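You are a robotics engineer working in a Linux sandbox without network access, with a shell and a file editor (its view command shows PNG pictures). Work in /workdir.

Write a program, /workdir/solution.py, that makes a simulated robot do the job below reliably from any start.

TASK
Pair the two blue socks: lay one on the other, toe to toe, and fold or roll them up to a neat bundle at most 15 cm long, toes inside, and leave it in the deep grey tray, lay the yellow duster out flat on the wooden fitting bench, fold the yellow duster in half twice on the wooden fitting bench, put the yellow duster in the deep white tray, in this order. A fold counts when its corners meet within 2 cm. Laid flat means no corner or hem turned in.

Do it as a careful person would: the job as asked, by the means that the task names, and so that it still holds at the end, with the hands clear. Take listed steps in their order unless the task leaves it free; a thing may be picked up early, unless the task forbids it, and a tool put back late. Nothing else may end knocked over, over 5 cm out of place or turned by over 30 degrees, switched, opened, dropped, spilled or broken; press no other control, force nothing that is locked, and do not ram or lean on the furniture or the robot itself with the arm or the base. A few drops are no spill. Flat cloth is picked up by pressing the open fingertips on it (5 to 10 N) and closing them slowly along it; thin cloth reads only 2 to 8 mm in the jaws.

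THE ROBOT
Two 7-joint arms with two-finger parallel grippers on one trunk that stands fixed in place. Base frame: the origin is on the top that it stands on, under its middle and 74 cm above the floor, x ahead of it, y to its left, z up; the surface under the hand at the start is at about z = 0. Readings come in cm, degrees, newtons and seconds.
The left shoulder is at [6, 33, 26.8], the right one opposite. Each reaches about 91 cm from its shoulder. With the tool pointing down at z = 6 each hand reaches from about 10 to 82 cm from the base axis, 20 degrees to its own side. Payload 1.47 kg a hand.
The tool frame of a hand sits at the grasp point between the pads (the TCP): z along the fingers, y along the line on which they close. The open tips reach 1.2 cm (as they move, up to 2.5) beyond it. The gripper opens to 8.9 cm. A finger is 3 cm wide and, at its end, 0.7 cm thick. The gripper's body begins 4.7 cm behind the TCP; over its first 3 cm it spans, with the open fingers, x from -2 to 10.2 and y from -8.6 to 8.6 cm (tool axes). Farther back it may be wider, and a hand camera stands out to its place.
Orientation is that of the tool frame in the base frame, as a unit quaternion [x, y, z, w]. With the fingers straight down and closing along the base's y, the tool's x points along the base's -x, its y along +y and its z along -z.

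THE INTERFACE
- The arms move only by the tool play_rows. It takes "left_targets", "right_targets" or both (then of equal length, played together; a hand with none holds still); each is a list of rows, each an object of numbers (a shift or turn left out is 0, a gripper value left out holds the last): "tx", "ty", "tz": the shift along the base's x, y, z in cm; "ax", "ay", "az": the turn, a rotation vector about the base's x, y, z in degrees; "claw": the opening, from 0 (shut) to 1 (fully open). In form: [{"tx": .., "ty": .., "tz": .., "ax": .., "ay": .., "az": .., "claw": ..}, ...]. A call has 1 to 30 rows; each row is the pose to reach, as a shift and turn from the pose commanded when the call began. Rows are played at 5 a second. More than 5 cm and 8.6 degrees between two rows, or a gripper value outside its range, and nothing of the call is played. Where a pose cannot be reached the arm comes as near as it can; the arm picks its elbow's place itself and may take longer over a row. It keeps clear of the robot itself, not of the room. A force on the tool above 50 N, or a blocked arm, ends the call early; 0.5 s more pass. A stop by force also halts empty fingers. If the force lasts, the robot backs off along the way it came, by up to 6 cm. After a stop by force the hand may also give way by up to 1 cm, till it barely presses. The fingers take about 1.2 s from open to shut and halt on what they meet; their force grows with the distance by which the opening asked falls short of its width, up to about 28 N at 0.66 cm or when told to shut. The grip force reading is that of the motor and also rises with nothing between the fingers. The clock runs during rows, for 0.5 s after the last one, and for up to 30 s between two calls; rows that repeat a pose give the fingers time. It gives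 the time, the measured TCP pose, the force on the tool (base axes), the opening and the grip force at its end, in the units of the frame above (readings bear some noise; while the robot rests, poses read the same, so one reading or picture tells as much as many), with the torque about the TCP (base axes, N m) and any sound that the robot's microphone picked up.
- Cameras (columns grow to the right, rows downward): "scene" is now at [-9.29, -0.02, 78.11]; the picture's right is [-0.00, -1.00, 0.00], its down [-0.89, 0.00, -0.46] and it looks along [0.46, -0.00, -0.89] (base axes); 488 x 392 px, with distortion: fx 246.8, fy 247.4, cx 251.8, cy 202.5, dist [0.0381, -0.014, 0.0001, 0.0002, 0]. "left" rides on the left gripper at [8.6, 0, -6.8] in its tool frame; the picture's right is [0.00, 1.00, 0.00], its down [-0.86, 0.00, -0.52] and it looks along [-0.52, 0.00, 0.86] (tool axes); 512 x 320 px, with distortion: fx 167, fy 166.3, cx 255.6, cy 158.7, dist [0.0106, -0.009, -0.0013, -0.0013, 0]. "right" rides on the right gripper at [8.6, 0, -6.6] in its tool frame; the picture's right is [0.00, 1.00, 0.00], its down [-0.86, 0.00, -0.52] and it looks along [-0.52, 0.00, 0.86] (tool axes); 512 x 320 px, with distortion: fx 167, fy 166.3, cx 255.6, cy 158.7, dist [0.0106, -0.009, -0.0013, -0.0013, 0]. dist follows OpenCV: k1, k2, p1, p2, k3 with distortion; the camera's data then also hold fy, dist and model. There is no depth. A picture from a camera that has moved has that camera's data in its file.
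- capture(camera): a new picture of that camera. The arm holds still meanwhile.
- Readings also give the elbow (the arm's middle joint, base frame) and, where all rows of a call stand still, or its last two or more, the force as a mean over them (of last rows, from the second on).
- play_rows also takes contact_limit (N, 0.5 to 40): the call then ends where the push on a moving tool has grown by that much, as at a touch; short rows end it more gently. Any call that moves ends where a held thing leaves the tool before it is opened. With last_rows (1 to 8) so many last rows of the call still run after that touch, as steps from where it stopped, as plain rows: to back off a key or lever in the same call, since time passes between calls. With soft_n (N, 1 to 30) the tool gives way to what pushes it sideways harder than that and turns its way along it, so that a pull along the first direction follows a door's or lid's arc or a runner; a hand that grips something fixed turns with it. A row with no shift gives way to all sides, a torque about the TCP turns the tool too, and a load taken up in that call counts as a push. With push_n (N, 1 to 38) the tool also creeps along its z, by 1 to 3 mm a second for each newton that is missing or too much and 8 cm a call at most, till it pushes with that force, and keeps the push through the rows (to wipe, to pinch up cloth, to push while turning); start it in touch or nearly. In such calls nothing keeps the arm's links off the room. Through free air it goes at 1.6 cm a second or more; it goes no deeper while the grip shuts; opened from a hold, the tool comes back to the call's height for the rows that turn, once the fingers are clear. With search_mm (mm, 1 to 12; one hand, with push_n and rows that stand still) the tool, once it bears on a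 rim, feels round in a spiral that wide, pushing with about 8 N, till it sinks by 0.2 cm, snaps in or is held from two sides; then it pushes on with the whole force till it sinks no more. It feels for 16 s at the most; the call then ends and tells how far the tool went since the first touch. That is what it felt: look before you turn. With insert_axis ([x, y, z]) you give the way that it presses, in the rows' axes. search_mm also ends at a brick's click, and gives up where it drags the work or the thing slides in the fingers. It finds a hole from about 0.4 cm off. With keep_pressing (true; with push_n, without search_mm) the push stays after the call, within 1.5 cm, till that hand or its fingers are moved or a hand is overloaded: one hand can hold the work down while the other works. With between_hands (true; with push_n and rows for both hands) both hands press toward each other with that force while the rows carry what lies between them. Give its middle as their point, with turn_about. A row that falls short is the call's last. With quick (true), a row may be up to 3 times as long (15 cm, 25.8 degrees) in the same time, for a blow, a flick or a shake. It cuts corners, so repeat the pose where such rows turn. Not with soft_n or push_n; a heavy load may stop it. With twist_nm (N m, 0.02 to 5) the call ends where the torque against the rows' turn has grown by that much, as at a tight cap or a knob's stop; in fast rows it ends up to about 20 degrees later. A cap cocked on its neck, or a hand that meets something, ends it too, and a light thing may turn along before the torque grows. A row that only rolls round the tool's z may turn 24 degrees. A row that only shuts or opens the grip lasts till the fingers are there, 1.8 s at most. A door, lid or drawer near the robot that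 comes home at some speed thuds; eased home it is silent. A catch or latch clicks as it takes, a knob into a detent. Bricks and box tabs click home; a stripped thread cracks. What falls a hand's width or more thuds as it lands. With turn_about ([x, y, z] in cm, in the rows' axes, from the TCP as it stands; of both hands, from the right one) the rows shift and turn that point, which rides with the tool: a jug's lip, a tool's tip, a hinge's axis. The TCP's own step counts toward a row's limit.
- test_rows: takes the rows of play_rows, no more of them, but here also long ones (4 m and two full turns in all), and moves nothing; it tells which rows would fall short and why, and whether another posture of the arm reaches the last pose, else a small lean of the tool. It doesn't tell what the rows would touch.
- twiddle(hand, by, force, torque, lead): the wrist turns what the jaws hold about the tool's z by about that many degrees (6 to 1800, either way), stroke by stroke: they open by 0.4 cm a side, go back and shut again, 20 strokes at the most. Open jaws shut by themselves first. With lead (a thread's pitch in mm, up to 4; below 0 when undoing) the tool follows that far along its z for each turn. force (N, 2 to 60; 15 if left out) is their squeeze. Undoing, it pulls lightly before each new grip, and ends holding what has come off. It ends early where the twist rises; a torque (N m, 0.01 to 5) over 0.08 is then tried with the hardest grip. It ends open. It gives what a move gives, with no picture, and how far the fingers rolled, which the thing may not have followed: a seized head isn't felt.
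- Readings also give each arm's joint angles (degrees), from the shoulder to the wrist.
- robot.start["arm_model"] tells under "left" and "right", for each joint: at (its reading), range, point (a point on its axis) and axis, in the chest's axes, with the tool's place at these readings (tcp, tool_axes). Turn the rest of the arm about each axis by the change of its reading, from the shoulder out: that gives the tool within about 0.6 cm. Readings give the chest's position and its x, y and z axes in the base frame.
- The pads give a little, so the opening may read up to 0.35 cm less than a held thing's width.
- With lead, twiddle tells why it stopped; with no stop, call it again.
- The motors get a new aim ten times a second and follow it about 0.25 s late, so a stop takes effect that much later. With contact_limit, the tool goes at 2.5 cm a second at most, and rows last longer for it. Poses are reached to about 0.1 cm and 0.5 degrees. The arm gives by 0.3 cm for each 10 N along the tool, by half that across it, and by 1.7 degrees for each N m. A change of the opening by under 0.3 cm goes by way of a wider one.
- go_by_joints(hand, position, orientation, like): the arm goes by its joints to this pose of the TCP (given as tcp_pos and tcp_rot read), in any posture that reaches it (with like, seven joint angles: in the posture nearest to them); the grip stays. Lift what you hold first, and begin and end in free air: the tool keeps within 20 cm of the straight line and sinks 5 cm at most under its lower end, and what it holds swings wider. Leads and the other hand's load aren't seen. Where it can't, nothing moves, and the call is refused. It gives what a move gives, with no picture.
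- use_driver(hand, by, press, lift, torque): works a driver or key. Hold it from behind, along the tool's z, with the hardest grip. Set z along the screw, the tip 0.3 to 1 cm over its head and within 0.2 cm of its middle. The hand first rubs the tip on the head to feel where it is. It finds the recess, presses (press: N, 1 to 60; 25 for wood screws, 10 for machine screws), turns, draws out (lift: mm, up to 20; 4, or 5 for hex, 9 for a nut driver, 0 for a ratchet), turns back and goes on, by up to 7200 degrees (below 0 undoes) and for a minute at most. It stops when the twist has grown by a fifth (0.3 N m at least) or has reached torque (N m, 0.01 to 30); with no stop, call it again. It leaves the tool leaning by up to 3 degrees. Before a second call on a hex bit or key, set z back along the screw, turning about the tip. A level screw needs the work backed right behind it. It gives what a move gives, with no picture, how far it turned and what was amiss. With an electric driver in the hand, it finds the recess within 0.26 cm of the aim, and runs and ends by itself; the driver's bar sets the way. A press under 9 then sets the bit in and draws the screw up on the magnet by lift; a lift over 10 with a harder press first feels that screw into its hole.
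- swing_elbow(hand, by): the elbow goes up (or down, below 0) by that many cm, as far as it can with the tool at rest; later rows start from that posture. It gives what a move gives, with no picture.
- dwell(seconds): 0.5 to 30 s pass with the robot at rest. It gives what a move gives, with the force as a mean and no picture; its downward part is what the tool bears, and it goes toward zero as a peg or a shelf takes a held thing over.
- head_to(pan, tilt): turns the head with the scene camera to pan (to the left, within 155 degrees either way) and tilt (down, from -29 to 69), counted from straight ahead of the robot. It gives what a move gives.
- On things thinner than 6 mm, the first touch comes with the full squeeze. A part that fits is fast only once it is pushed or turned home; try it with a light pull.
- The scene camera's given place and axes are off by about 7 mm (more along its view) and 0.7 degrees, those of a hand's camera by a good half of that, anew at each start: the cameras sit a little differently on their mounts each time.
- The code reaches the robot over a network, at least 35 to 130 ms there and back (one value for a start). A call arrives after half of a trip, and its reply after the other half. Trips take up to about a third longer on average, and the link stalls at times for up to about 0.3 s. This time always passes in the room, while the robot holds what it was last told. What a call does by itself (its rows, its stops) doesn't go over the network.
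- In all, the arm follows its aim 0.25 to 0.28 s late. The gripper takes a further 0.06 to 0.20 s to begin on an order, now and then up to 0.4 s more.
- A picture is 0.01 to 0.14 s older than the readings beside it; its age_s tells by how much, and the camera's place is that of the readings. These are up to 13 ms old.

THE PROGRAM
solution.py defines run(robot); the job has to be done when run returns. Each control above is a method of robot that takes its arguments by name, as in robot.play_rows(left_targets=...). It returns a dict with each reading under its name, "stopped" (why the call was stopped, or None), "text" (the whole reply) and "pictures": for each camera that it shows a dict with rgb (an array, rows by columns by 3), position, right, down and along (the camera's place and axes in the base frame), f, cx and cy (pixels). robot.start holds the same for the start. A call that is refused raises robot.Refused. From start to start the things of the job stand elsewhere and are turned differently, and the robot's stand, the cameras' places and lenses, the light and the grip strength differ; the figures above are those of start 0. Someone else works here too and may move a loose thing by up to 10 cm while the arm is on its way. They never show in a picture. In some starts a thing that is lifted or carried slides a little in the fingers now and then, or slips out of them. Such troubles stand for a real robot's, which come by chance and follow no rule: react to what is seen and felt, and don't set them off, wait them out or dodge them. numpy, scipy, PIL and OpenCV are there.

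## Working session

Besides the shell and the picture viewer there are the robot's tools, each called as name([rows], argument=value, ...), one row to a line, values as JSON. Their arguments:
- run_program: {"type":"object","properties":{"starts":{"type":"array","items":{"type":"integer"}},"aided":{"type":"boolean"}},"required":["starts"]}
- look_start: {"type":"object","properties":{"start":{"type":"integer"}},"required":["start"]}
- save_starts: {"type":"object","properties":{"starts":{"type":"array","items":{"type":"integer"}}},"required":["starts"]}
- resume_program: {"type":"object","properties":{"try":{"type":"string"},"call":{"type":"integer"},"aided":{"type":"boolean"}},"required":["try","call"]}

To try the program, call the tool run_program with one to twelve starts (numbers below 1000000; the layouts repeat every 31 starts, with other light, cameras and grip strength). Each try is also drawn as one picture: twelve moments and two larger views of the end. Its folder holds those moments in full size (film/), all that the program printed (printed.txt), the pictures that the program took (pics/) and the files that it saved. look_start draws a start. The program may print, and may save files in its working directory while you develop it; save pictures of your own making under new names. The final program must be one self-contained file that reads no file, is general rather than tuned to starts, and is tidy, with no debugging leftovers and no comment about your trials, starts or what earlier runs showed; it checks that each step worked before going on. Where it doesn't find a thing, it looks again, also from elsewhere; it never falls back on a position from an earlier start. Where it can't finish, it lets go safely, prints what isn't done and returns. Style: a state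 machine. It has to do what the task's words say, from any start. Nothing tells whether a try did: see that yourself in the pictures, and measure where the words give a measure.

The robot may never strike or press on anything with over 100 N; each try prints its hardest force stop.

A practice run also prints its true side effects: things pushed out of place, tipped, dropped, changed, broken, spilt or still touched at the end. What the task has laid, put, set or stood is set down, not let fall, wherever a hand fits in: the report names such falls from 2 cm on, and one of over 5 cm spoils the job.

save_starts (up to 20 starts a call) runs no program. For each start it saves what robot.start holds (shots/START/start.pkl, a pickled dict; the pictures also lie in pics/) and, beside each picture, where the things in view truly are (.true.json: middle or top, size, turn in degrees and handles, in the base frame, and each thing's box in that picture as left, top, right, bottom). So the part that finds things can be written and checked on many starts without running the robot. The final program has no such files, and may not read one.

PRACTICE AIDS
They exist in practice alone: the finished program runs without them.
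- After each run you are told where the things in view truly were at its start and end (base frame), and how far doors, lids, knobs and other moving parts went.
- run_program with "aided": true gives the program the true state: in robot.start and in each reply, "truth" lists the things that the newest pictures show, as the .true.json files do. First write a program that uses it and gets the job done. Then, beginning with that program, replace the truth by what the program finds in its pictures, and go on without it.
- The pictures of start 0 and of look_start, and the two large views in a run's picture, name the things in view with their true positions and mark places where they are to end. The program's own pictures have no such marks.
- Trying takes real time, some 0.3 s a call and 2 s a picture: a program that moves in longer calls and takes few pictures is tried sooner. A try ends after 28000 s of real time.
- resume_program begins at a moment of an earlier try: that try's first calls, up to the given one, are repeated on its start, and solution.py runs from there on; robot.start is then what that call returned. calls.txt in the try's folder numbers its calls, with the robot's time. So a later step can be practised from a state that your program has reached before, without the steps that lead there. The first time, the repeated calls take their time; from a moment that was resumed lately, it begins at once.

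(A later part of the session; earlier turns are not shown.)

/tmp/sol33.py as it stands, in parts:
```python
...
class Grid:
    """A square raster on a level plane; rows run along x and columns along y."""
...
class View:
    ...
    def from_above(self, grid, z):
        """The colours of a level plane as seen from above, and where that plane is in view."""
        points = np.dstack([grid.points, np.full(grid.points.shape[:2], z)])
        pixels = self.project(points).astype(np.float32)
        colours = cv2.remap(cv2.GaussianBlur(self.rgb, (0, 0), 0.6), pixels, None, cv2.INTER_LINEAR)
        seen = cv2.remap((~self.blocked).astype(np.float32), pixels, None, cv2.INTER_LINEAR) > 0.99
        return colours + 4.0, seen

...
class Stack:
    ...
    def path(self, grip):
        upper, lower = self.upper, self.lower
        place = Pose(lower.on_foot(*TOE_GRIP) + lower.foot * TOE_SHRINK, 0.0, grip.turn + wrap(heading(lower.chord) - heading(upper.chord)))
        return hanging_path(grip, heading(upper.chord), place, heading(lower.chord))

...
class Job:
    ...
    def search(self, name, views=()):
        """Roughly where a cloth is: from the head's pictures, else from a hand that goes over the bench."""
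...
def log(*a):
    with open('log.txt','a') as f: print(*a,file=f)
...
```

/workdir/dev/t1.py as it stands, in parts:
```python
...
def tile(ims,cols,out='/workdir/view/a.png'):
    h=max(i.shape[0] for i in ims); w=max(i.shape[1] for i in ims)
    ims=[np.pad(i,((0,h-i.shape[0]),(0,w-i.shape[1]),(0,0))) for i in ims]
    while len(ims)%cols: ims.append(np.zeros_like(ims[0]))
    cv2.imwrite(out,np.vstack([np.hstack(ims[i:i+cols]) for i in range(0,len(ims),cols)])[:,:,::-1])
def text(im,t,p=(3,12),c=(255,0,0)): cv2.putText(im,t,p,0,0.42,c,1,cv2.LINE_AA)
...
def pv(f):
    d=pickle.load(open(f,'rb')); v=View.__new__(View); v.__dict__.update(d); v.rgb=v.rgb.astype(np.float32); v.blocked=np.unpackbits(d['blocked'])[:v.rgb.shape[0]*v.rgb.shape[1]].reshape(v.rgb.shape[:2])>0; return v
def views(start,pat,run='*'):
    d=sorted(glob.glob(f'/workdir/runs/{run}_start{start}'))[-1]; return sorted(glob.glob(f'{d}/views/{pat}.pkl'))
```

```bash
cd /workdir; cat dev/lab.py dev/hooks.py dev/tail.py; echo ----; cat dev/e20.py; cat dev/rr.sh dev/lg.sh
```

```text
def look(J,tag='look'):
    note(tag); J.shapes=J.find('duster'); return J.shapes[0]
def frame(J):
    sh=J.shapes[0]; v,u=(unit(wrap(sh.box.angle,heading(f),90.)) for f in J.folds); J.folds=[v,u]; return u,v
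def report(J,r,tag,fresh=True):
    if fresh: look(J)
    u,v=frame(J); c=true_corners(r)
    if not hasattr(J,'order'):
        i=c[:,2].argmin(); s=1 if c[(i+1)%4,2]<c[i-1,2] else -1; J.order=[(i+s*k)%4 for k in range(4)]
    c=c[J.order]; e=c[1:,:2]-c[0,:2]; f=lambda a:','.join('%.1f'%x for x in a); top=[t for t in r.truth if 'duster' in t['name']][0]['top_z']
    m=norm(c[:,None,:2]-c[:,:2]).max()
    log('R',tag,'m%.1f'%m,'u',f(e@u),'v',f(e@v),'z',f(c[:,2]),'top',top,'size',f(J.shapes[0].extent(u)),'area',round(J.shapes[0].area)); return m
def one_hand(J,xy,turns,opening,leans=(np.zeros(2),),z=0.):
    opts=[]
    for h,t,l in product(HANDS,turns,leans):
        g=unwound(h,Pose(xy,z,t,l)); opts.append((min(J.room.margin(h,g,alone=True),1)+3*min(J.room.off_rims(g,opening),0.2)-norm(l)/100-abs(g.roll(h))/500-norm(J.arms.pose(h).xy-xy)/200-abs(J.arms.pose(h).turn-g.turn)/600,h,g))
    return best(opts)[1:]
def mid(J,r,way,off=(0,0),jaws=8.8,press=0.6,back=0.3,shut=0.,pace=0.9,wide=None,pics=True):
    A=J.arms; u,v=frame(J); sh=J.shapes[0]; d=direction(u*way[0]+v*way[1]); note('mid')
    h,g=one_hand(J,sh.box.centre+u*off[0]+v*off[1],[heading(d)+90,heading(d)-90],jaws); A.travel({h:g},{h:jaws}); z=A.touch({h:g},2.6)[h]; p=replace(g,z=max(z-press,0.03))
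    ws=[jaws,*np.linspace(jaws,shut,2+int(jaws/pace)),shut,shut]; A.run_jaws({h:[p]*len(ws)},ws); F=A.force(h)[2]; w=A.width(h); A.picture(h)
    A.glide({h:[p.shifted(up=2),p.shifted(up=12)]},1.5); A.picture(h); c=true_corners(r); w2=A.width(h)
    A.glide({h:[p.shifted(d*3,12),p.shifted(up=12)]},3.)
    z2=A.touch({h:g},3.5)[h]; A.picture(h); A.set_jaws({h:replace(g,z=z2-back)},wide or jaws); A.picture(h); A.glide({h:[replace(g,z=4.),replace(g,z=11.)]},2.)
    log('MID z%.2f F%.0f w%.2f>%.2f z2 %.2f hang'%(z,F,w,w2,z2),c[J.order,2]); return report(J,r,f'mid{way}{off} j{jaws} p{press} b{back}')

import traceback, json
LAST=['']; FORCE=[None]; PEEK=[True]
STAGE={'stack_socks':1,'fold_toes':2,'fold_heels':3,'stow_socks':4,'fold_in_half':1,'fold_in_quarter':2,'stow_duster':3}
def hook(name):
    f=getattr(Job,name)
    def g(J):
        if name.startswith('inspect'): note(f'{name}{STAGE.get(LAST[0],0) if (name[8:]=="socks")==("sock" in LAST[0] or LAST[0] in("fold_toes","fold_heels")) else 0}')
        else: note(name); LAST[0]=name
        t=time.process_time()
        try: nxt=f(J)
        except Exception as e:
            log('SETBACK',e)
            if not isinstance(e,Setback): log(traceback.format_exc())
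            raise
        log('CPU %.1f'%(time.process_time()-t))
        if name=='survey' and 'truth' in J.arms.robot.start:
            R=known_room()[0]; log('ROOM',J.room.wall_offsets-R.wall_offsets,[(k,round(float(norm(t.centre-R.trays[k].centre)),1)) for k,t in J.room.trays.items() if k in R.trays])
        if name=='inspect_duster' and J.spread and nxt==J.spread_duster: log('SPREAD',J.spread.centre,heading(J.spread.ahead),J.spread.height)
        if name.startswith('inspect') and FORCE[0]: nxt=FORCE[0](J,nxt)
        return nxt
    g.__name__=name; setattr(Job,name,g)
for _n in [*ATTEMPTS,'inspect_socks','inspect_duster']: hook(_n)
_find=Job.find
def find(J,name):
    S=_find(J,name)
    if name=='duster' and J.folds: log('AX',(S[0].box.centre.round(1).tolist(),round(float(S[0].box.angle),1),round(float(heading(J.folds[-1])),1),round(float(heading(J.folds[0])),1),*J.halving.half.size.round(1).tolist()))
    log('SEEN',[(round(s.area),s.box.size.round(1).tolist(),round(float(norm(s.outline[::3,None]-s.outline[::3]).max()),1)) for s in S]); return S
Job.find=find
_ft=Job.find_tray
def find_tray(J,name):
    old=NOTE[0]; NOTE[0]='tray'
    try: t=_ft(J,name)
    finally: NOTE[0]=old
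    log('TRAY',name,t.centre.round(1),t.angle); return t
Job.find_tray=find_tray
_scoop,_open=Arms.scoop,Arms.open_from
def peek(): return PEEK[0] and any(k in NOTE[0] for k in('stow_duster','quarter','test'))
def scoop(A,grips,*a):
    _scoop(A,grips,*a); log('HELD',*[A.width(h) for h in grips])
    if peek(): A.picture(next(iter(grips)))
def open_from(A,hand,*a):
    if peek(): A.picture(hand)
    _open(A,hand,*a)
    if peek(): A.picture(hand)
Arms.scoop,Arms.open_from=scoop,open_from
def setvar(v):
    log('VAR',v)
    for k,x in v.items():
        if isinstance(x,dict): globals()[k].__dict__.update(x)
        else: globals()[k]=x
def known_room():
    o=json.load(open('/workdir/dev/rooms.json'))[str(START%31)]; B=lambda b:Box(V(*b[0]),b[1],V(*b[2]))
    R=Room(B(o['bench'])); R.trays={k:B(t) for k,t in o['trays'].items()}; return R,Box(V(*o['duster']),0.,V(24,24))
def true_corners(r): return V(*[t for t in r.truth if 'duster' in t['name']][0]['own_corners'])


# ---- development aids ----
import os, time
np.set_printoptions(precision=2, suppress=True, linewidth=200)
START = int(os.getcwd().split('start')[-1].split('_')[0])
def log(*a):
    with open('log.txt','a') as f: print(*a,file=f)
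class Spy:
    def __init__(s, robot):
        s.r=robot; s.start=robot.start; s.Refused=robot.Refused; s.n=0; s.truth=robot.start.get('truth'); s.t=0
    def __getattr__(s,name):
        def call(**k):
            t=time.time(); r=getattr(s.r,name)(**k); s.n+=1; s.t=r.get('time_s',s.t)
            hs=[h for h in HANDS if h+'_targets' in k or k.get('hand')==h]
            n=max([len(k.get(h+'_targets',[])) for h in HANDS])
            log(f"[{s.n}] {name} {n or ''} r{time.time()-t:.0f} t{r.get('time_s','')} {(r.get('stopped') or '')[:90]} {' '.join(r.get('pictures',{}))}", *[f"{h[0]} {r.get(h+'_tcp_pos')} F{r.get(h+'_ft_force')} w{r.get(h+'_gripper_width')} g{r.get(h+'_gripper_force')} E{np.round(r.get(h+'_elbow',0)).astype(int).tolist()} J{np.round(r.get(h+'_joint angles',0)).astype(int).tolist()} M{r.get(h+'_wrist_torque')}".replace(', ',',') for h in hs])
            if name=='go_by_joints': log('     like',np.round(k['like']).astype(int).tolist())
            s.live=r.get('truth')
            if name=='capture' and isinstance(r.get('truth'),list):
                s.truth=r['truth']
                for t in r['truth']:
                    if 'own_corners' in t and t['name'][:4] in WATCH: log('     T',t['name'][:4],t['own_corners'],'top',t['top_z'],'open',t['lies_open'])
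            return r
        return call
WATCH=['blue','yell']
_pic=Arms.picture
def _picture(self,camera):
    v=_pic(self,camera); v.tag=f'{self.robot.n:03d}'
    import pickle; os.makedirs('views',exist_ok=True)
    pickle.dump(dict(v.__dict__,rgb=np.clip(v.rgb+0.5,0,255).astype(np.uint8),blocked=np.packbits(v.blocked)),open(f'views/{v.tag}_{camera}_{NOTE[0]}.pkl','wb')); return v
Arms.picture=_picture
NOTE=['']
def note(t): NOTE[0]=t; log('==',t)
real_run=globals().get('run')
def run(robot):
    import traceback
    r=Spy(robot); log('start',START,time.ctime())
    try: main(r)
    except Exception as e: log(traceback.format_exc()); print('EXC',repr(e)[:100])
    log('end',time.ctime())
def V(*a): return np.array(a,float)

def true_room(T):
    b=[t for t in T if 'bench' in t['name']][0]; R=Room(Box(V(*b['top'][:2]),b['yaw'],V(134,78)))
    for t in T:
        if 'tray' in t['name']: R.trays[t['name'].split()[1]]=Box(V(*t.get('centre',t.get('top'))[:2]),t['yaw'],V(21,20))
    return R
----
REL=0; IRON=[]; CAP=330
_release=Job.release
def release(J,hand,flap,inward):
    A=J.arms
    if flap is not HALVED or REL==0: return _release(J,hand,flap,inward)
    p=A.pose(hand); rim=J.room.off_rims(replace(p.shifted(inward*4.),z=1.3),8.8); log('RIM %.1f'%rim)
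    if rim<0: return _release(J,hand,flap,inward)
    if REL==1:
        A.feel({hand:replace(p,z=0.6)},0.4,3.5); log('PIN z%.2f F%.1f'%(A.pose(hand).z,A.force(hand)[2]))
    A.open_from(hand,-inward,8.8); p=A.pose(hand); log('OPENED F',A.force(hand))
    if REL==2 and J.room.off_rims(p.shifted(inward*6.),8.8)>0: A.glide({hand:[p.shifted(inward*6.)]},1.5); p=A.pose(hand)
    A.glide({hand:[p.shifted(up=4),replace(p.shifted(up=9),lean=np.zeros(2))]},2.)
Job.release=release
def iron(J,r,way,at,lift):
    A=J.arms; u,v=frame(J); sh=J.shapes[0]; d=direction(u*way[0]+v*way[1]); note('iron'); xy=sh.box.centre+u*at[0]+v*at[1]
    h,g=one_hand(J,xy+d*4.4,[heading(d)+90,heading(d)-90],8.8)
    if J.room.off_rims(g,8.8)<0 or J.room.margin(h,g,alone=True)<0: log('NOIRON'); return
    g=replace(g,xy=xy); A.travel({h:g},{h:0.4}); A.stroke(h,g,d,2.4,lift); report(J,r,f'iron{way}{at} l{lift}')
def main(r):
    global FRESH_STARTS
    Q=eval(open('/workdir/dev/plan.txt').read())[START]; setvar(Q); FRESH_STARTS=0
    if Q.get('SOCKS'):
        FORCE[0]=lambda J,nxt: None if nxt==J.inspect_duster or r.t>CAP+90 else nxt
        return real_run(r)
    def survey(J):
        R,b=known_room(); J.room=J.arms.room=R; J.places['duster']=b; J.arms.travel({})
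        if len(R.trays)<2: J.find_trays()
        J.find_tray=lambda n:R.trays[n]
        return J.inspect_duster
    if not Q.get('FULL'): Job.survey=survey
    Job.accept=lambda J,shape: shape.area<2.6*J.halving.half.size.prod()/2**len(J.folds)
    def force(J,nxt):
        try:
            if nxt==J.stow_duster and LAST[0]=='fold_in_quarter':
                report(J,r,f'f2 R{REL} '+('S' if 2*J.halving.half.size[1]>J.halving.half.size[0] else 'L'),False)
                for a in IRON: iron(J,r,*a)
            elif LAST[0]=='stow_duster' and len(J.folds)==2: report(J,r,f'stow off{GATHER_OFF}',False)
            if nxt is None and not Q.get('FULL'):
                for a in Q.get('MORE',[]):
                    if r.t>CAP-25: break
                    globals()['GATHER_OFF']=a; J.stow_duster(); report(J,r,f'again off{a}')
        except Setback as e: log('SETBACK',e); J.put_down(); return None
        if nxt==J.peel_duster and J.folds or r.t>CAP+40: return None
        return nxt
    FORCE[0]=force; real_run(r)
#!/bin/bash
# rr.sh RUN: result lines of each start
cd /workdir; for d in runs/$1_start*; do s=${d##*start}; echo "--- $s L$((s%31)) $(grep -o ' t[0-9][0-9.]* ' $d/log.txt | tail -1) $(grep '^== ' $d/log.txt | grep -vE 'inspect|look|tray' | sed 's/== //; s/_duster//; s/fold_in_//; s/_socks/S/' | tr '\n' ' ')"; grep -E "^(R |SETBACK|\w*Error|NOIRON|${2:-XXX})" $d/log.txt | cut -c1-170; done
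#!/bin/bash
# lg.sh START [run]: compact log of the newest run of that start
d=$(ls -d /workdir/runs/${2:-*}_start$1 | tail -1)
sed -E 's/stopped in row//; s/; the c[a-z ]*  r/ r/; s/np.float64//g; s/array//g; s/([0-9]\.[0-9][0-9])[0-9]+/\1/g; s/play_rows/P/; s/the force on the tool changed by as much as was asked[^[]* ([lr]) \[/touch \1 [/' $d/log.txt | cut -c1-${W:-220}
```

```bash
cd /workdir; W=170 dev/lg.sh 476 036 | grep -vE "like|CPU" | sed -E 's/ E\[.*//' | sed -n 1,200p | grep -nE "==|SEEN|SPREAD|SETBACK|passed| T yell" | head -60; echo; W=170 dev/lg.sh 485 036 | grep -E "==|SEEN|SPREAD|SETBACK|passed| T yell" | head -70
```

```text
6:== inspect_duster0
11:     T yell [[65.4, 38.7, 1.5], [64.7, 28.0, 0.3], [45.4, 26.5, 0.5], [60.3, 42.5, 1.5]] top 5.6 open 0.3
12:SEEN [(264, [23.2, 18.4], 24.2)]
13:== drag_duster
19:     T yell [[65.4, 38.7, 1.5], [64.7, 28.0, 0.3], [45.4, 26.5, 0.5], [60.3, 42.5, 1.5]] top 5.6 open 0.3
26:== inspect_duster0
32:     T yell [[56.0, 5.1, 1.1], [56.4, 0.6, 0.3], [33.9, -15.4, 0.7], [31.7, 10.3, 0.5]] top 3.2 open 0.6
33:SEEN [(486, [26.3, 26.0], 32.6)]
34:SPREAD [ 46. -13.] 14.99 30.0
35:== spread_duster
42:     T yell [[56.0, 5.1, 1.1], [56.4, 0.6, 0.3], [33.9, -15.4, 0.7], [31.7, 10.3, 0.5]] top 3.2 open 0.6
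46:     T yell [[56.0, 5.1, 1.1], [56.4, 0.6, 0.3], [33.9, -15.4, 0.7], [31.7, 10.3, 0.5]] top 3.2 open 0.6
47:[23] P 4 r2 t46.5  4 (left hand): the force on the tool passed its limit at 50 N (the readings  l [32.72,9.21,7.0] F[-0.2,-0.6,1.4] w4.0 g0.1
48:SETBACK  4 (left hand): the force on the tool passed its limit at 50 N (the readings are from after the stop); the commanded pose is now the measured one
49:== inspect_duster0
56:     T yell [[56.0, 5.1, 1.1], [56.4, 0.6, 0.3], [33.9, -15.4, 0.7], [31.7, 10.3, 0.4]] top 3.2 open 0.6
57:SEEN [(485, [26.3, 25.9], 32.6)]
58:SPREAD [ 46. -13.] 14.99 30.0
59:== spread_duster
66:     T yell [[56.0, 5.1, 1.1], [56.4, 0.6, 0.3], [33.9, -15.4, 0.7], [31.7, 10.3, 0.4]] top 3.2 open 0.6
70:     T yell [[56.0, 5.1, 1.1], [56.4, 0.6, 0.3], [33.9, -15.4, 0.7], [31.7, 10.3, 0.4]] top 3.2 open 0.6
71:[33] P 4 r3 t59.7  4 (left hand): the force on the tool passed its limit at 53 N (the readings  l [33.64,9.32,6.27] F[0.3,-0.7,-0.1] w4.39 g0.1
72:SETBACK  4 (left hand): the force on the tool passed its limit at 53 N (the readings are from after the stop); the commanded pose is now the measured one
73:== inspect_duster0
80:     T yell [[56.0, 5.1, 1.1], [56.4, 0.6, 0.3], [33.9, -15.4, 0.7], [31.7, 10.3, 0.5]] top 3.2 open 0.6
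81:SEEN [(486, [26.4, 26.0], 32.6)]
82:== peel_duster
90:     T yell [[56.0, 5.1, 1.1], [56.4, 0.6, 0.3], [33.9, -15.4, 0.7], [31.7, 10.3, 0.5]] top 3.2 open 0.6
97:== inspect_duster0
105:     T yell [[55.7, 39.3, 1.4], [48.4, 29.5, 0.3], [50.0, 4.0, 0.4], [44.0, 16.1, 1.5]] top 4.1 open 0.5
106:SEEN [(400, [36.8, 14.3], 37.0)]
107:== drag_duster
115:     T yell [[55.7, 39.3, 1.4], [48.4, 29.5, 0.3], [50.0, 4.0, 0.4], [44.0, 16.1, 1.5]] top 4.1 open 0.5
122:== inspect_duster0
128:     T yell [[54.2, -1.2, 1.5], [47.2, -10.8, 0.3], [49.2, -36.8, 0.3], [43.2, -24.5, 1.2]] top 4.2 open 0.49
129:SEEN [(404, [37.5, 14.6], 37.9)]
130:SPREAD [ 44. -15.] -172.50 30.0
131:== spread_duster
139:     T yell [[54.2, -1.2, 1.5], [47.2, -10.8, 0.3], [49.2, -36.8, 0.3], [43.2, -24.5, 1.2]] top 4.2 open 0.49
143:     T yell [[54.2, -1.2, 1.5], [47.2, -10.8, 0.3], [49.2, -36.8, 0.3], [43.2, -24.5, 1.2]] top 4.2 open 0.49
154:== inspect_duster0
162:     T yell [[24.2, -5.1, 0.3], [50.3, 0.1, 0.3], [55.9, -28.7, 0.5], [33.7, -17.8, 0.8]] top 2.3 open 0.88
163:SEEN [(718, [29.8, 27.7], 39.0)]
164:SPREAD [ 46. -15.] 7.49 30.0
165:== spread_duster
174:     T yell [[24.2, -5.1, 0.3], [50.3, 0.1, 0.3], [55.9, -28.7, 0.5], [33.7, -17.8, 0.8]] top 2.3 open 0.88
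178:     T yell [[24.2, -5.1, 0.3], [50.3, 0.1, 0.3], [55.9, -28.7, 0.5], [33.7, -17.8, 0.8]] top 2.3 open 0.88
189:== inspect_duster0
197:     T yell [[33.2, -1.7, 0.3], [60.3, 1.8, 0.3], [64.1, -27.1, 0.3], [36.9, -31.1, 0.5]] top 0.8 open 1.0
198:SEEN [(818, [30.0, 27.8], 39.9)]
199:== fold_in_half

== inspect_duster0
     T yell [[65.4, 38.7, 1.5], [64.7, 28.0, 0.3], [45.4, 26.5, 0.5], [60.3, 42.5, 1.5]] top 5.6 open 0.3
SEEN [(257, [22.8, 18.3], 23.8)]
== drag_duster
     T yell [[65.4, 38.7, 1.5], [64.7, 28.0, 0.3], [45.4, 26.5, 0.5], [60.3, 42.5, 1.5]] top 5.6 open 0.3
== inspect_duster0
     T yell [[58.2, 2.6, 0.9], [57.0, -3.2, 0.3], [34.5, -16.2, 0.5], [36.7, 10.8, 0.4]] top 3.3 open 0.58
SEEN [(476, [27.2, 24.5], 32.4)]
SPREAD [ 48. -17.] -7.50 30.0
== spread_duster
     T yell [[58.2, 2.6, 0.9], [57.0, -3.2, 0.3], [34.5, -16.2, 0.5], [36.7, 10.8, 0.4]] top 3.3 open 0.58
     T yell [[58.2, 2.6, 0.9], [57.0, -3.2, 0.3], [34.5, -16.2, 0.5], [36.7, 10.8, 0.4]] top 3.3 open 0.58
== inspect_duster0
     T yell [[43.5, 1.2, 0.3], [61.0, -5.5, 0.3], [62.4, -33.6, 0.3], [35.7, -27.6, 0.6]] top 2.5 open 0.94
SEEN [(772, [30.2, 27.6], 39.3)]
SPREAD [ 48. -19.] 0.0 30.0
== spread_duster
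     T yell [[43.5, 1.2, 0.3], [61.0, -5.5, 0.3], [62.4, -33.6, 0.3], [35.7, -27.6, 0.6]] top 2.5 open 0.94
     T yell [[43.5, 1.2, 0.3], [61.0, -5.5, 0.3], [62.4, -33.6, 0.3], [35.7, -27.6, 0.6]] top 2.5 open 0.94
== inspect_duster0
     T yell [[42.4, -0.5, 0.3], [59.1, -5.7, 0.3], [64.7, -33.7, 0.3], [37.7, -29.9, 0.6]] top 2.5 open 0.91
SEEN [(758, [30.6, 27.8], 39.8)]
SPREAD [ 48. -19.] 0.0 30.0
== spread_duster
     T yell [[42.4, -0.5, 0.3], [59.1, -5.7, 0.3], [64.7, -33.7, 0.3], [37.7, -29.9, 0.6]] top 2.5 open 0.91
     T yell [[42.4, -0.5, 0.3], [59.1, -5.7, 0.3], [64.7, -33.7, 0.3], [37.7, -29.9, 0.6]] top 2.5 open 0.91
== inspect_duster0
     T yell [[41.7, -1.0, 0.3], [57.9, -5.4, 0.3], [65.0, -33.6, 0.3], [37.6, -30.5, 0.5]] top 2.4 open 0.91
SEEN [(748, [30.4, 28.0], 39.7)]
== peel_duster
     T yell [[41.7, -1.0, 0.3], [57.9, -5.4, 0.3], [65.0, -33.6, 0.3], [37.6, -30.5, 0.5]] top 2.4 open 0.91
== inspect_duster0
     T yell [[41.2, 34.3, 0.3], [44.0, 22.2, 0.6], [50.2, -1.1, 0.3], [34.8, 19.6, 0.6]] top 2.7 open 0.66
SEEN [(538, [38.0, 20.1], 38.4)]
SPREAD [ 48. -17.] -7.50 30.0
== spread_duster
     T yell [[41.2, 34.3, 0.3], [44.0, 22.2, 0.6], [50.2, -1.1, 0.3], [34.8, 19.6, 0.6]] top 2.7 open 0.66
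     T yell [[41.2, 34.3, 0.3], [44.0, 22.2, 0.6], [50.2, -1.1, 0.3], [34.8, 19.6, 0.6]] top 2.7 open 0.66
== inspect_duster0
     T yell [[54.1, 4.3, 0.3], [55.1, -7.9, 0.3], [62.9, -35.1, 0.6], [40.8, -21.7, 0.4]] top 1.9 open 0.72
SEEN [(591, [31.8, 26.0], 40.2)]
SPREAD [ 46. -17.] 180.0 30.0
```

```bash
cd /workdir; cat src/b_vision.py | sed -n 95,260p
```

```text
    def block_fingers(self, tcp, rotation, opening):
        """Marks the parts of a hand camera's picture that its own gripper covers."""
        canvas = np.zeros(self.blocked.shape, np.uint8)
        end = finger_length(opening)
        for side in (-1, 1):
            corners = [[x, side * (opening / 2 + y), z] for x in (-1.7, 1.7)
                       for y, z in ((-0.15, end + 0.15), (1.1, end + 0.15), (-0.3, -4.7), (4.4, -4.7), (2.0, end - 2.5))]
            pixels = self.project(tcp + rotation.apply(corners))
            cv2.fillConvexPoly(canvas, cv2.convexHull(pixels.round().astype(np.int32)), 1)
        canvas[int(self.project(tcp + rotation.apply([2.0, 0.0, -4.4]))[1]):] = 1
        self.blocked = canvas > 0

    def mount_error(self, tcp, rotation):
        """How far a hand camera sits from its given place, in tool axes, judged by where its open
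        fingertips appear. None if they do not stand out from what is behind them."""
        def expected(error):
            marks = []
            for side in (-1, 1):
                near = self.project(tcp + rotation.apply([1.43, side * (OPEN / 2 + 0.49), 1.2] - error))
                far = self.project(tcp + rotation.apply([-1.0, side * OPEN / 2, 1.2] - error))
                marks += [near[0], near[1], far[0]]
            return np.array(marks)

        found = []
        for side, (u, v, _) in zip((-1, 1), expected(np.zeros(3)).round().astype(int).reshape(2, 3)):
            window = cv2.GaussianBlur(self.rgb[v - 16:v + 44, u - 28:u + 28].max(axis=2), (0, 0), 0.6)
            window = cv2.resize(window, None, fx=4, fy=4, interpolation=cv2.INTER_CUBIC)
            dark, light = np.percentile(window, [12, 60])
            labels, _ = ndimage.label(window < (dark + light) / 2)
            if light < 1.6 * dark or not labels[-1].any():
                return None
            rows, columns = np.nonzero(labels == np.bincount(labels[-1])[1:].argmax() + 1)
            innermost = columns.max() + 1 if side < 0 else columns.min()
            found += [(columns[rows < rows.min() + 10].mean() + 0.5) / 4 + u - 28.5,
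                      rows.min() / 4 + v - 16.5, innermost / 4 + u - 28.5]
        fit = least_squares(lambda error: expected(error) - found, np.zeros(3))
        return fit.x if np.abs(fit.fun).max() < 1.5 and norm(fit.x) < 2.0 else None


def is_yellow(colours):
    red, green, blue = np.moveaxis(colours, -1, 0)
    fair = (green > 1.9 * blue) & (red < 1.55 * green) & (red > green) & (red > 35)
    return ndimage.binary_propagation(fair & (green > 2.25 * blue), mask=fair)


def is_blue(colours):
    red, green, blue = np.moveaxis(colours, -1, 0)
    sure = (blue > 1.42 * red) & (blue > 1.17 * green) & (blue > 30)
    sure = ndimage.binary_opening(sure, iterations=2)
    return ndimage.binary_dilation(sure, iterations=4, mask=blue > red)


@dataclass
class Corner:
    """A corner of an outline."""
    xy: np.ndarray
    inward: np.ndarray      # along its bisector
    angle: float
    legs: tuple             # how far the outline runs straight before and after it
    blunt: float            # how far the outline stays from the point
    index: int

    def quality(self):
        """Near 1 for a sharp right angle with straight sides, as a cloth's own corner has."""
        sides = np.clip(np.array(self.legs) / 6.0, 0.0, 1.0) ** 0.7
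        return float(np.exp(-((self.angle - 88) / 20) ** 2 - (max(self.blunt - 0.3, 0.0) / 0.45) ** 2) * sides.prod())


class Shape:
    """A patch of cloth as seen from above."""
    SPACING = 0.2           # of the outline's points
    SPAN = 9                # points to either side over which an angle is taken

    def __init__(self, grid, mask, seen):
        self.grid, self.mask, self.seen = grid, ndimage.binary_fill_holes(mask), seen
        self.points = grid.points[self.mask]
        self.area = len(self.points) * grid.cell ** 2
        self.centre = self.points.mean(axis=0)
        self.outline = grid.outline(self.mask, self.SPACING)
        self.unseen = grid.sample(ndimage.binary_erosion(seen, iterations=3), self.outline) < 0.5
        self.whole = not self.unseen.any()
        self.box = Box.around(self.outline)

    def cut_at_notches(self):
        """The patches that it falls into when it is cut between its two sharpest notches."""
        angles = self.angles()
        notches = np.nonzero(angles == ndimage.maximum_filter1d(angles, 25, mode="wrap"))[0]
        ends = self.outline[notches[np.argsort(-angles[notches])[:2]]]
        ends = (ends + 0.5 * direction(ends - ends.mean(axis=0)) - self.grid.origin) / self.grid.cell
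        mask = cv2.line(self.mask.astype(np.uint8), *map(tuple, ends[[0, -1], ::-1].round().astype(int).tolist()), 0, 2)
        return [Shape(self.grid, blob, self.seen) for blob in self.grid.blobs(mask > 0, 25.0)]

    def distance(self, xy):
        """How far points are outside it; below zero inside."""
        cells = ndimage.distance_transform_edt(~self.mask) - ndimage.distance_transform_edt(self.mask)
        return self.grid.sample(cells * self.grid.cell, xy, outside=50.0)

    def end(self, outward):
        """Where the outline crosses the line that leads outward from the middle."""
        along, across = turned(self.points - self.centre, -heading(outward)).T
        return self.centre + outward * along[np.abs(across) < 1.5].max()

    def extent(self, along):
        """Its length along a direction and its width across that."""
        return np.ptp(turned(self.outline, -heading(along)), axis=0)

    def arc(self, index, start, end):
        """The outline from start to end cm after the point with this index."""
        first, last = round(start / self.SPACING), round(end / self.SPACING)
        step = 1 if last >= first else -1
        return self.outline[(index + np.arange(first, last + step, step)) % len(self.outline)]

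    def straight_run(self, index, sign):
        length = 2.0
        while length < 40:
            points = self.arc(index, sign * 0.7, sign * (length + 0.5))
            middle, along = fit_line(points)
            if np.abs(cross(points - middle, along)).max() > 0.2 + 0.01 * length:
                break
            length += 0.5
        return length

    def angles(self):
        """The inner angle at each point of the outline."""
        before, after = (np.roll(self.outline, shift, axis=0) - self.outline for shift in (self.SPAN, -self.SPAN))
        return (heading(before) - heading(after)) % 360

    def corners(self, widest=140.0):
        angles, span = self.angles(), self.SPAN
        sharpest = angles == ndimage.minimum_filter1d(angles, 2 * span + 1, mode="wrap")
        hidden = ndimage.maximum_filter1d(self.unseen.astype(int), 2 * span + 1, mode="wrap") > 0
        found = []
        for i in np.nonzero(sharpest & (angles < widest) & ~hidden)[0]:
            legs = [self.straight_run(i, sign) for sign in (-1, 1)]
            back, ahead = (fit_line(self.arc(i, sign * 0.7, sign * min(max(leg - 0.5, 2.0), 4.5)))
                           for sign, leg in zip((-1, 1), legs))
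            point = meet(back, ahead)
            blunt = float(norm(self.arc(i, -1.5, 1.5) - point).min())
            found.append(Corner(point if blunt < 0.7 else self.outline[i], direction(back[1] + ahead[1]),
                                (heading(back[1]) - heading(ahead[1])) % 360, tuple(legs), blunt, int(i)))
        return found


def cloth_in(view, colour, around, z=0.3, half=34.0, least_area=25.0):
    """The patches of a colour within a square on the bench, largest first."""
    grid = Grid(around, half, 0.1)
    colours, seen = view.from_above(grid, z)
    return [Shape(grid, blob, seen) for blob in grid.blobs(colour(colours) & seen, least_area)]


def shift_since(shape, view, colour, near):
    """How far a shape's outline round a point is out in a newer picture; None if it is not there."""
    grid = Grid(near, 9.0, 0.1)
    colours, seen = view.from_above(grid, 0.3)
    mask = ndimage.binary_opening(colour(colours) & seen, iterations=2)
    distance = ndimage.distance_transform_edt(~(mask & ndimage.binary_dilation(seen & ~mask))) * grid.cell
    points = shape.outline[norm(shape.outline - near) < norm(shape.outline - near).min() + 3.5]
    points = points[grid.sample(ndimage.binary_erosion(seen, iterations=6), points) > 0.5]
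    if len(points) < 10 or not mask.any():
        return None
    shifts = Grid(np.zeros(2), 1.5, 0.1).points.reshape(-1, 2)
    misfit = np.minimum(grid.sample(distance, points + shifts[:, None], 1.0), 1.0).mean(axis=1)
    best = (misfit + 0.06 * norm(shifts)).argmin()
    return shifts[best] if misfit[best] < 0.5 else None
```

```bash
cd /workdir; ls runs/036_start485/views; cat dev/v_raw.py; cat dev/v_look.py | head -40
```

```text
005_left_inspect_duster0.pkl
008_left_drag_duster.pkl
017_left_inspect_duster0.pkl
021_left_spread_duster.pkl
022_right_spread_duster.pkl
041_left_inspect_duster0.pkl
045_left_spread_duster.pkl
046_right_spread_duster.pkl
061_right_inspect_duster0.pkl
066_left_spread_duster.pkl
067_right_spread_duster.pkl
082_right_inspect_duster0.pkl
087_left_peel_duster.pkl
096_left_inspect_duster0.pkl
100_left_spread_duster.pkl
101_right_spread_duster.pkl
118_left_inspect_duster0.pkl
exec(open('/workdir/dev/t1.py').read())
import os
# v_raw.py cols start:pattern ...: raw pictures
cols=int(sys.argv[1]); ims=[]; sc=float(os.environ.get('S',0.75))
for a in sys.argv[2:]:
    s,p=a.split(':')
    for f in views(s,p if '*' in p else p+'*',os.environ.get('R','*')):
        v=pv(f); im=cv2.resize(np.clip(v.rgb*float(os.environ.get('G',1)),0,255).astype(np.uint8),None,fx=sc,fy=sc,interpolation=cv2.INTER_AREA); text(im,f'{s} {os.path.basename(f)[:-4]}'); ims.append(im)
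tile(ims,cols)
exec(open('/workdir/dev/t1.py').read())
import os
pat=sys.argv[1]; ims=[]; cols=int(sys.argv[2])
for s in sys.argv[3:]:
    row=[]; seen=set()
    for f in views(s,pat):
        n=os.path.basename(f)[:-4].split('_')[2]
        if n in seen: continue
        seen.add(n); v=pv(f); c=v.position[:2]+v.axes[2,:2]*0
        im=show_duster(v,c,half=22,cell=0.18); text(im,f'{s} {n}',(3,im.shape[0]-5)); row.append(im)
    ims+=row[:cols]+[np.zeros_like(row[0])]*(cols-len(row))
tile(ims,cols*(2 if cols<=3 else 1))
```

```bash
cd /workdir; cat dev/t1.py | head -50; cat > dev/v_seq.py <<'EOF'
exec(open('/workdir/dev/t1.py').read())
import os,re,ast
# v_seq.py cols start... : top-down view of each duster inspection, with true corners (red) 
cols=int(sys.argv[1]); ims=[]; run=os.environ.get('R','*'); pat=os.environ.get('P','*inspect_duster*')
for s in sys.argv[2:]:
    for f in views(s,pat,run):
        v=pv(f); n=int(os.path.basename(f)[:3]); L=open(os.path.dirname(f)+'/../log.txt').read()
        m=re.search(r'\[%d\] capture.*\n(?:.*T blue.*\n)*\s+T yell (\[\[.*\]\])'%n,L)
        if not m: continue
        c=np.array(ast.literal_eval(m.group(1))); half=float(os.environ.get('H',23)); cell=float(os.environ.get('C',0.14)); ctr=(c[:,:2].max(0)+c[:,:2].min(0))/2
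        g=Grid(ctr,half,cell); col,seen=v.from_above(g,0.3); im=np.ascontiguousarray(np.clip(col,0,255).astype(np.uint8)[::-1,::-1])
        px=lambda p:tuple(int(x) for x in (im.shape[0]-1-(p[:2]-g.origin)/cell)[::-1])
        for i,p in enumerate(c): cv2.circle(im,px(p),3,(255,0,0),1); text(im,str(i),tuple(np.array(px(p))+[4,4]))
        text(im,f'{s} {n}'); ims.append(im)
tile(ims,cols)
EOF
R=036 python dev/v_seq.py 4 485 476
```

```text
import sys,json,glob; 
src=''.join(open(f).read() for f in sorted(glob.glob('/workdir/src/[a-y]_*.py'))); exec(src)
np.set_printoptions(precision=2,suppress=True,linewidth=160)
def loadv(f):
    p=json.load(open(f[:-4]+'.json')); p['rgb']=cv2.imread(f)[:,:,::-1].copy(); return View(p)
def top(view,centre,half=20,z=0.3,cell=0.1):
    g=Grid(centre,half,cell); c,seen=view.from_above(g,z); im=np.clip(c-4,0,255).astype(np.uint8)[::-1,::-1].copy()
    im[~seen[::-1,::-1]]//=2
    n=im.shape[0]-1
    px=lambda p:(int(round(n-(p[1]-g.origin[1])/cell)),int(round(n-(p[0]-g.origin[0])/cell)))
    return im,px
def tile(ims,cols,out='/workdir/view/a.png'):
    h=max(i.shape[0] for i in ims); w=max(i.shape[1] for i in ims)
    ims=[np.pad(i,((0,h-i.shape[0]),(0,w-i.shape[1]),(0,0))) for i in ims]
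    while len(ims)%cols: ims.append(np.zeros_like(ims[0]))
    cv2.imwrite(out,np.vstack([np.hstack(ims[i:i+cols]) for i in range(0,len(ims),cols)])[:,:,::-1])
def text(im,t,p=(3,12),c=(255,0,0)): cv2.putText(im,t,p,0,0.42,c,1,cv2.LINE_AA)
def show_duster(v,around,half=21,cell=0.1):
    sh=cloth_in(v,is_yellow,around)
    if not sh: return top(v,around,half,cell=cell)[0]
    s=sh[0]; im,px=top(v,s.box.centre,half,cell=cell)
    for c in s.corners():
        cv2.circle(im,px(c.xy),2,(255,0,0),-1); text(im,f'{c.quality():.2f} {c.angle:.0f}',(px(c.xy)[0]-30,px(c.xy)[1]-5),(0,0,160))
    text(im,f'{s.area:.0f} {s.whole}'); return im
import pickle
def pv(f):
    d=pickle.load(open(f,'rb')); v=View.__new__(View); v.__dict__.update(d); v.rgb=v.rgb.astype(np.float32); v.blocked=np.unpackbits(d['blocked'])[:v.rgb.shape[0]*v.rgb.shape[1]].reshape(v.rgb.shape[:2])>0; return v
def views(start,pat,run='*'):
    d=sorted(glob.glob(f'/workdir/runs/{run}_start{start}'))[-1]; return sorted(glob.glob(f'{d}/views/{pat}.pkl'))
```

View /workdir/view/a.png

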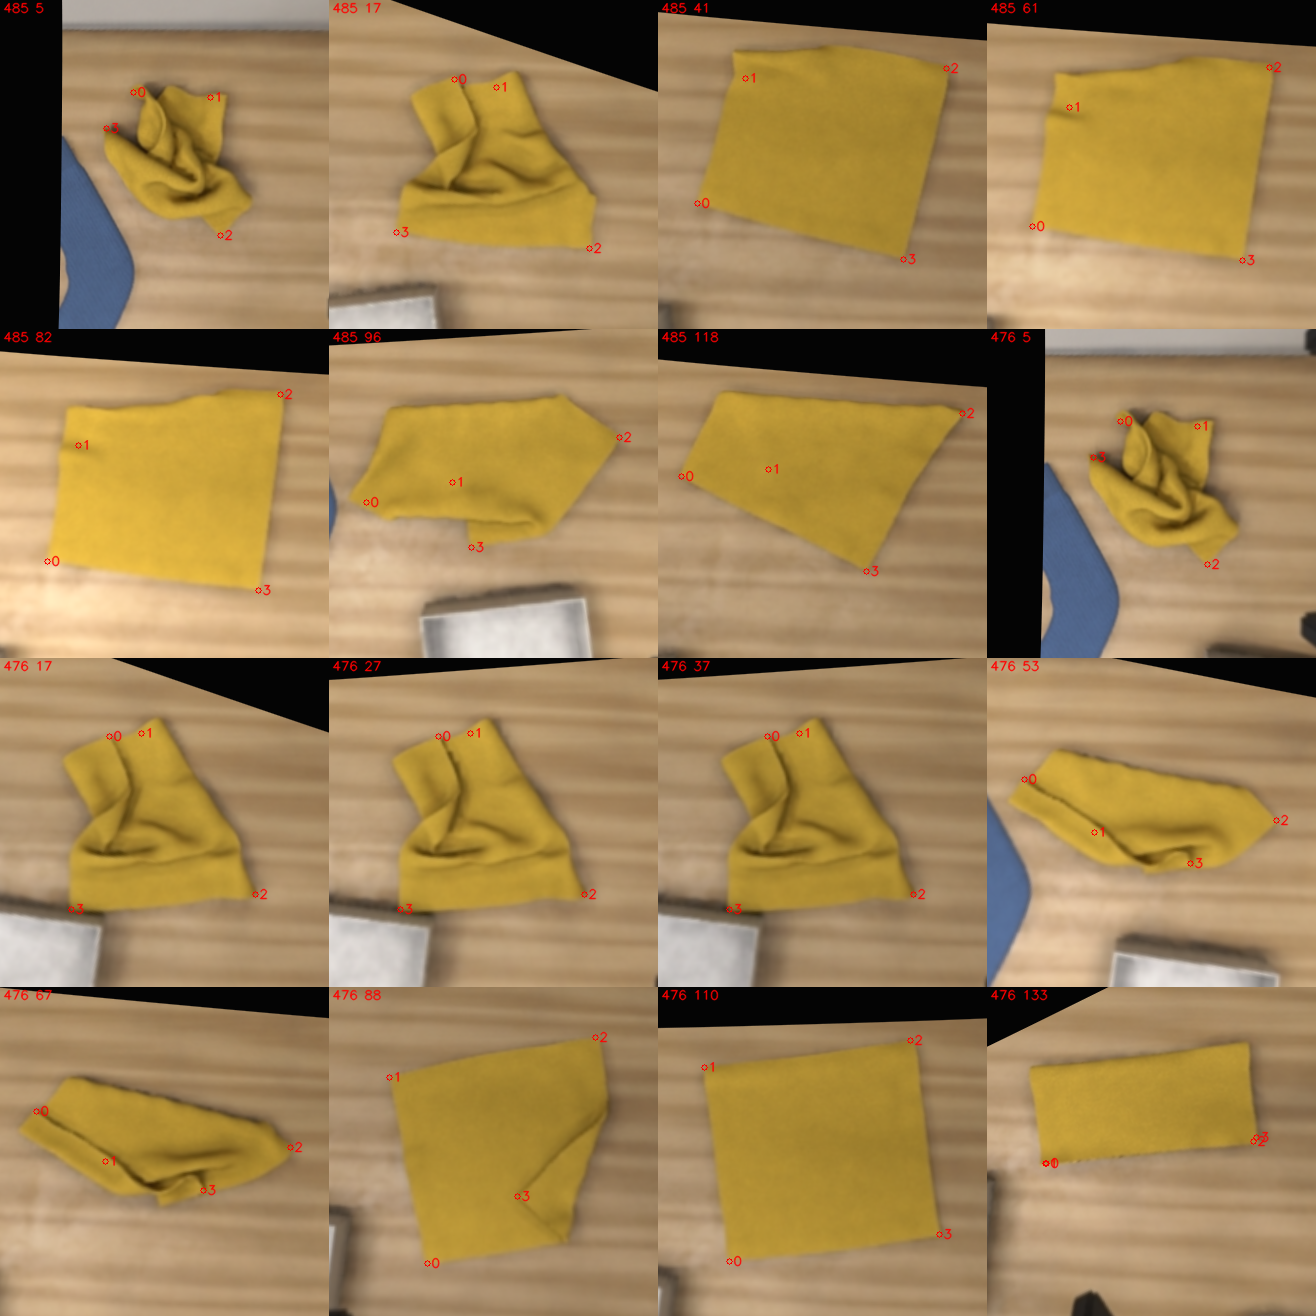

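```bash
cd /workdir; ls runs | sed 's/_start.*//' | sort | uniq -c | tr '\n' ' '; echo; ls runs/033_start43[4-8]/views | grep -E "quarter|duster2|iron|look|stow" | head -40; cat dev/v_zoom.py
```

```text
      1 004       4 005       2 006      12 007       8 008       8 009      12 010       1 011       1 012       2 014       2 015      12 016       1 017      12 018       1 019       4 020       3 021       8 022       6 023       1 024       1 025      12 026      12 027      12 028      12 029      12 030      12 031       1 032      12 033       1 034       1 035      12 036 
063_right_fold_in_quarter.pkl
065_right_fold_in_quarter.pkl
070_right_fold_in_quarter.pkl
073_right_fold_in_quarter.pkl
075_right_fold_in_quarter.pkl
079_right_inspect_duster2.pkl
088_right_look.pkl
091_right_stow_duster.pkl
097_right_stow_duster.pkl
109_left_stow_duster.pkl
115_left_stow_duster.pkl
122_left_look.pkl
127_right_stow_duster.pkl
133_right_stow_duster.pkl
140_right_look.pkl
069_left_fold_in_quarter.pkl
071_left_fold_in_quarter.pkl
076_left_fold_in_quarter.pkl
078_left_fold_in_quarter.pkl
080_left_fold_in_quarter.pkl
085_left_inspect_duster2.pkl
094_left_look.pkl
097_left_stow_duster.pkl
103_left_stow_duster.pkl
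113_left_stow_duster.pkl
119_left_stow_duster.pkl
126_left_look.pkl
129_left_stow_duster.pkl
135_left_stow_duster.pkl
142_left_look.pkl
089_left_stow_socks.pkl
097_left_stow_socks.pkl
192_left_fold_in_quarter.pkl
195_left_fold_in_quarter.pkl
200_left_fold_in_quarter.pkl
203_left_fold_in_quarter.pkl
205_left_fold_in_quarter.pkl
210_left_inspect_duster2.pkl
099_left_stow_socks.pkl
107_left_stow_socks.pkl
exec(open('/workdir/dev/t1.py').read())
import os
# v_zoom.py cols start:pattern:slice ...: the middle of hand pictures, enlarged
ims=[]; sc=float(os.environ.get('S',1.4)); x0,x1,y0,y1=eval(os.environ.get('B','156,356,90,260'))
for a in sys.argv[2:]:
    s,p,*k=a.split(':'); fs=views(s,p,os.environ.get('R','*'))
    for f in ([fs[int(i)] for i in k[0].split(',') if -len(fs)<=int(i)<len(fs)] if k else fs):
        im=cv2.resize(np.clip(pv(f).rgb[y0:y1,x0:x1]*float(os.environ.get('G',1.1)),0,255).astype(np.uint8),None,fx=sc,fy=sc,interpolation=cv2.INTER_CUBIC); text(im,f'{s} {os.path.basename(f)[:3]}'); ims.append(im)
tile(ims,int(sys.argv[1]))
```

```bash
cd /workdir; cat > dev/v_corner.py <<'EOF'
exec(open('/workdir/dev/t1.py').read())
import os,re,ast
# v_corner.py cols start...: enlarged loose corner of the quarter, with true corners
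cols=int(sys.argv[1]); ims=[]; run=os.environ.get('R','*'); pat=os.environ.get('P','*inspect_duster2*')
for s in sys.argv[2:]:
    for f in views(s,pat,run)[:int(os.environ.get('N',1))]:
        v=pv(f); n=int(os.path.basename(f)[:3]); L=open(os.path.dirname(f)+'/../log.txt').read()
        m=re.search(r'\[%d\] capture.*\n(?:.*T blue.*\n)*\s+T yell (\[\[.*\]\])'%n,L)
        if not m: continue
        c=np.array(ast.literal_eval(m.group(1))); half=float(os.environ.get('H',6)); cell=float(os.environ.get('C',0.045)); ctr=(c[:,:2].max(0)+c[:,:2].min(0))/2
        g=Grid(ctr,half,cell); col,seen=v.from_above(g,1.2); im=np.ascontiguousarray(np.clip((col-60)*1.6,0,255).astype(np.uint8)[::-1,::-1])
        def px(p):
            p=v.position+(p-v.position)*(v.position[2]-1.2)/(v.position[2]-p[2]); return tuple(int(x) for x in (im.shape[0]-1-(p[:2]-g.origin)/cell)[::-1])
        for i,p in enumerate(c[np.argsort(c[:,2])]): cv2.circle(im,px(p),1,[(255,0,0),(0,160,0),(0,0,255),(0,0,0)][i],-1)
        text(im,f'{s} {n} h{v.position[2]:.0f}'); ims.append(im)
tile(ims,cols)
EOF
R=033 python dev/v_corner.py 5 434 435 436 437 438 441 442 446 462 464
```

```text
(no output)
```

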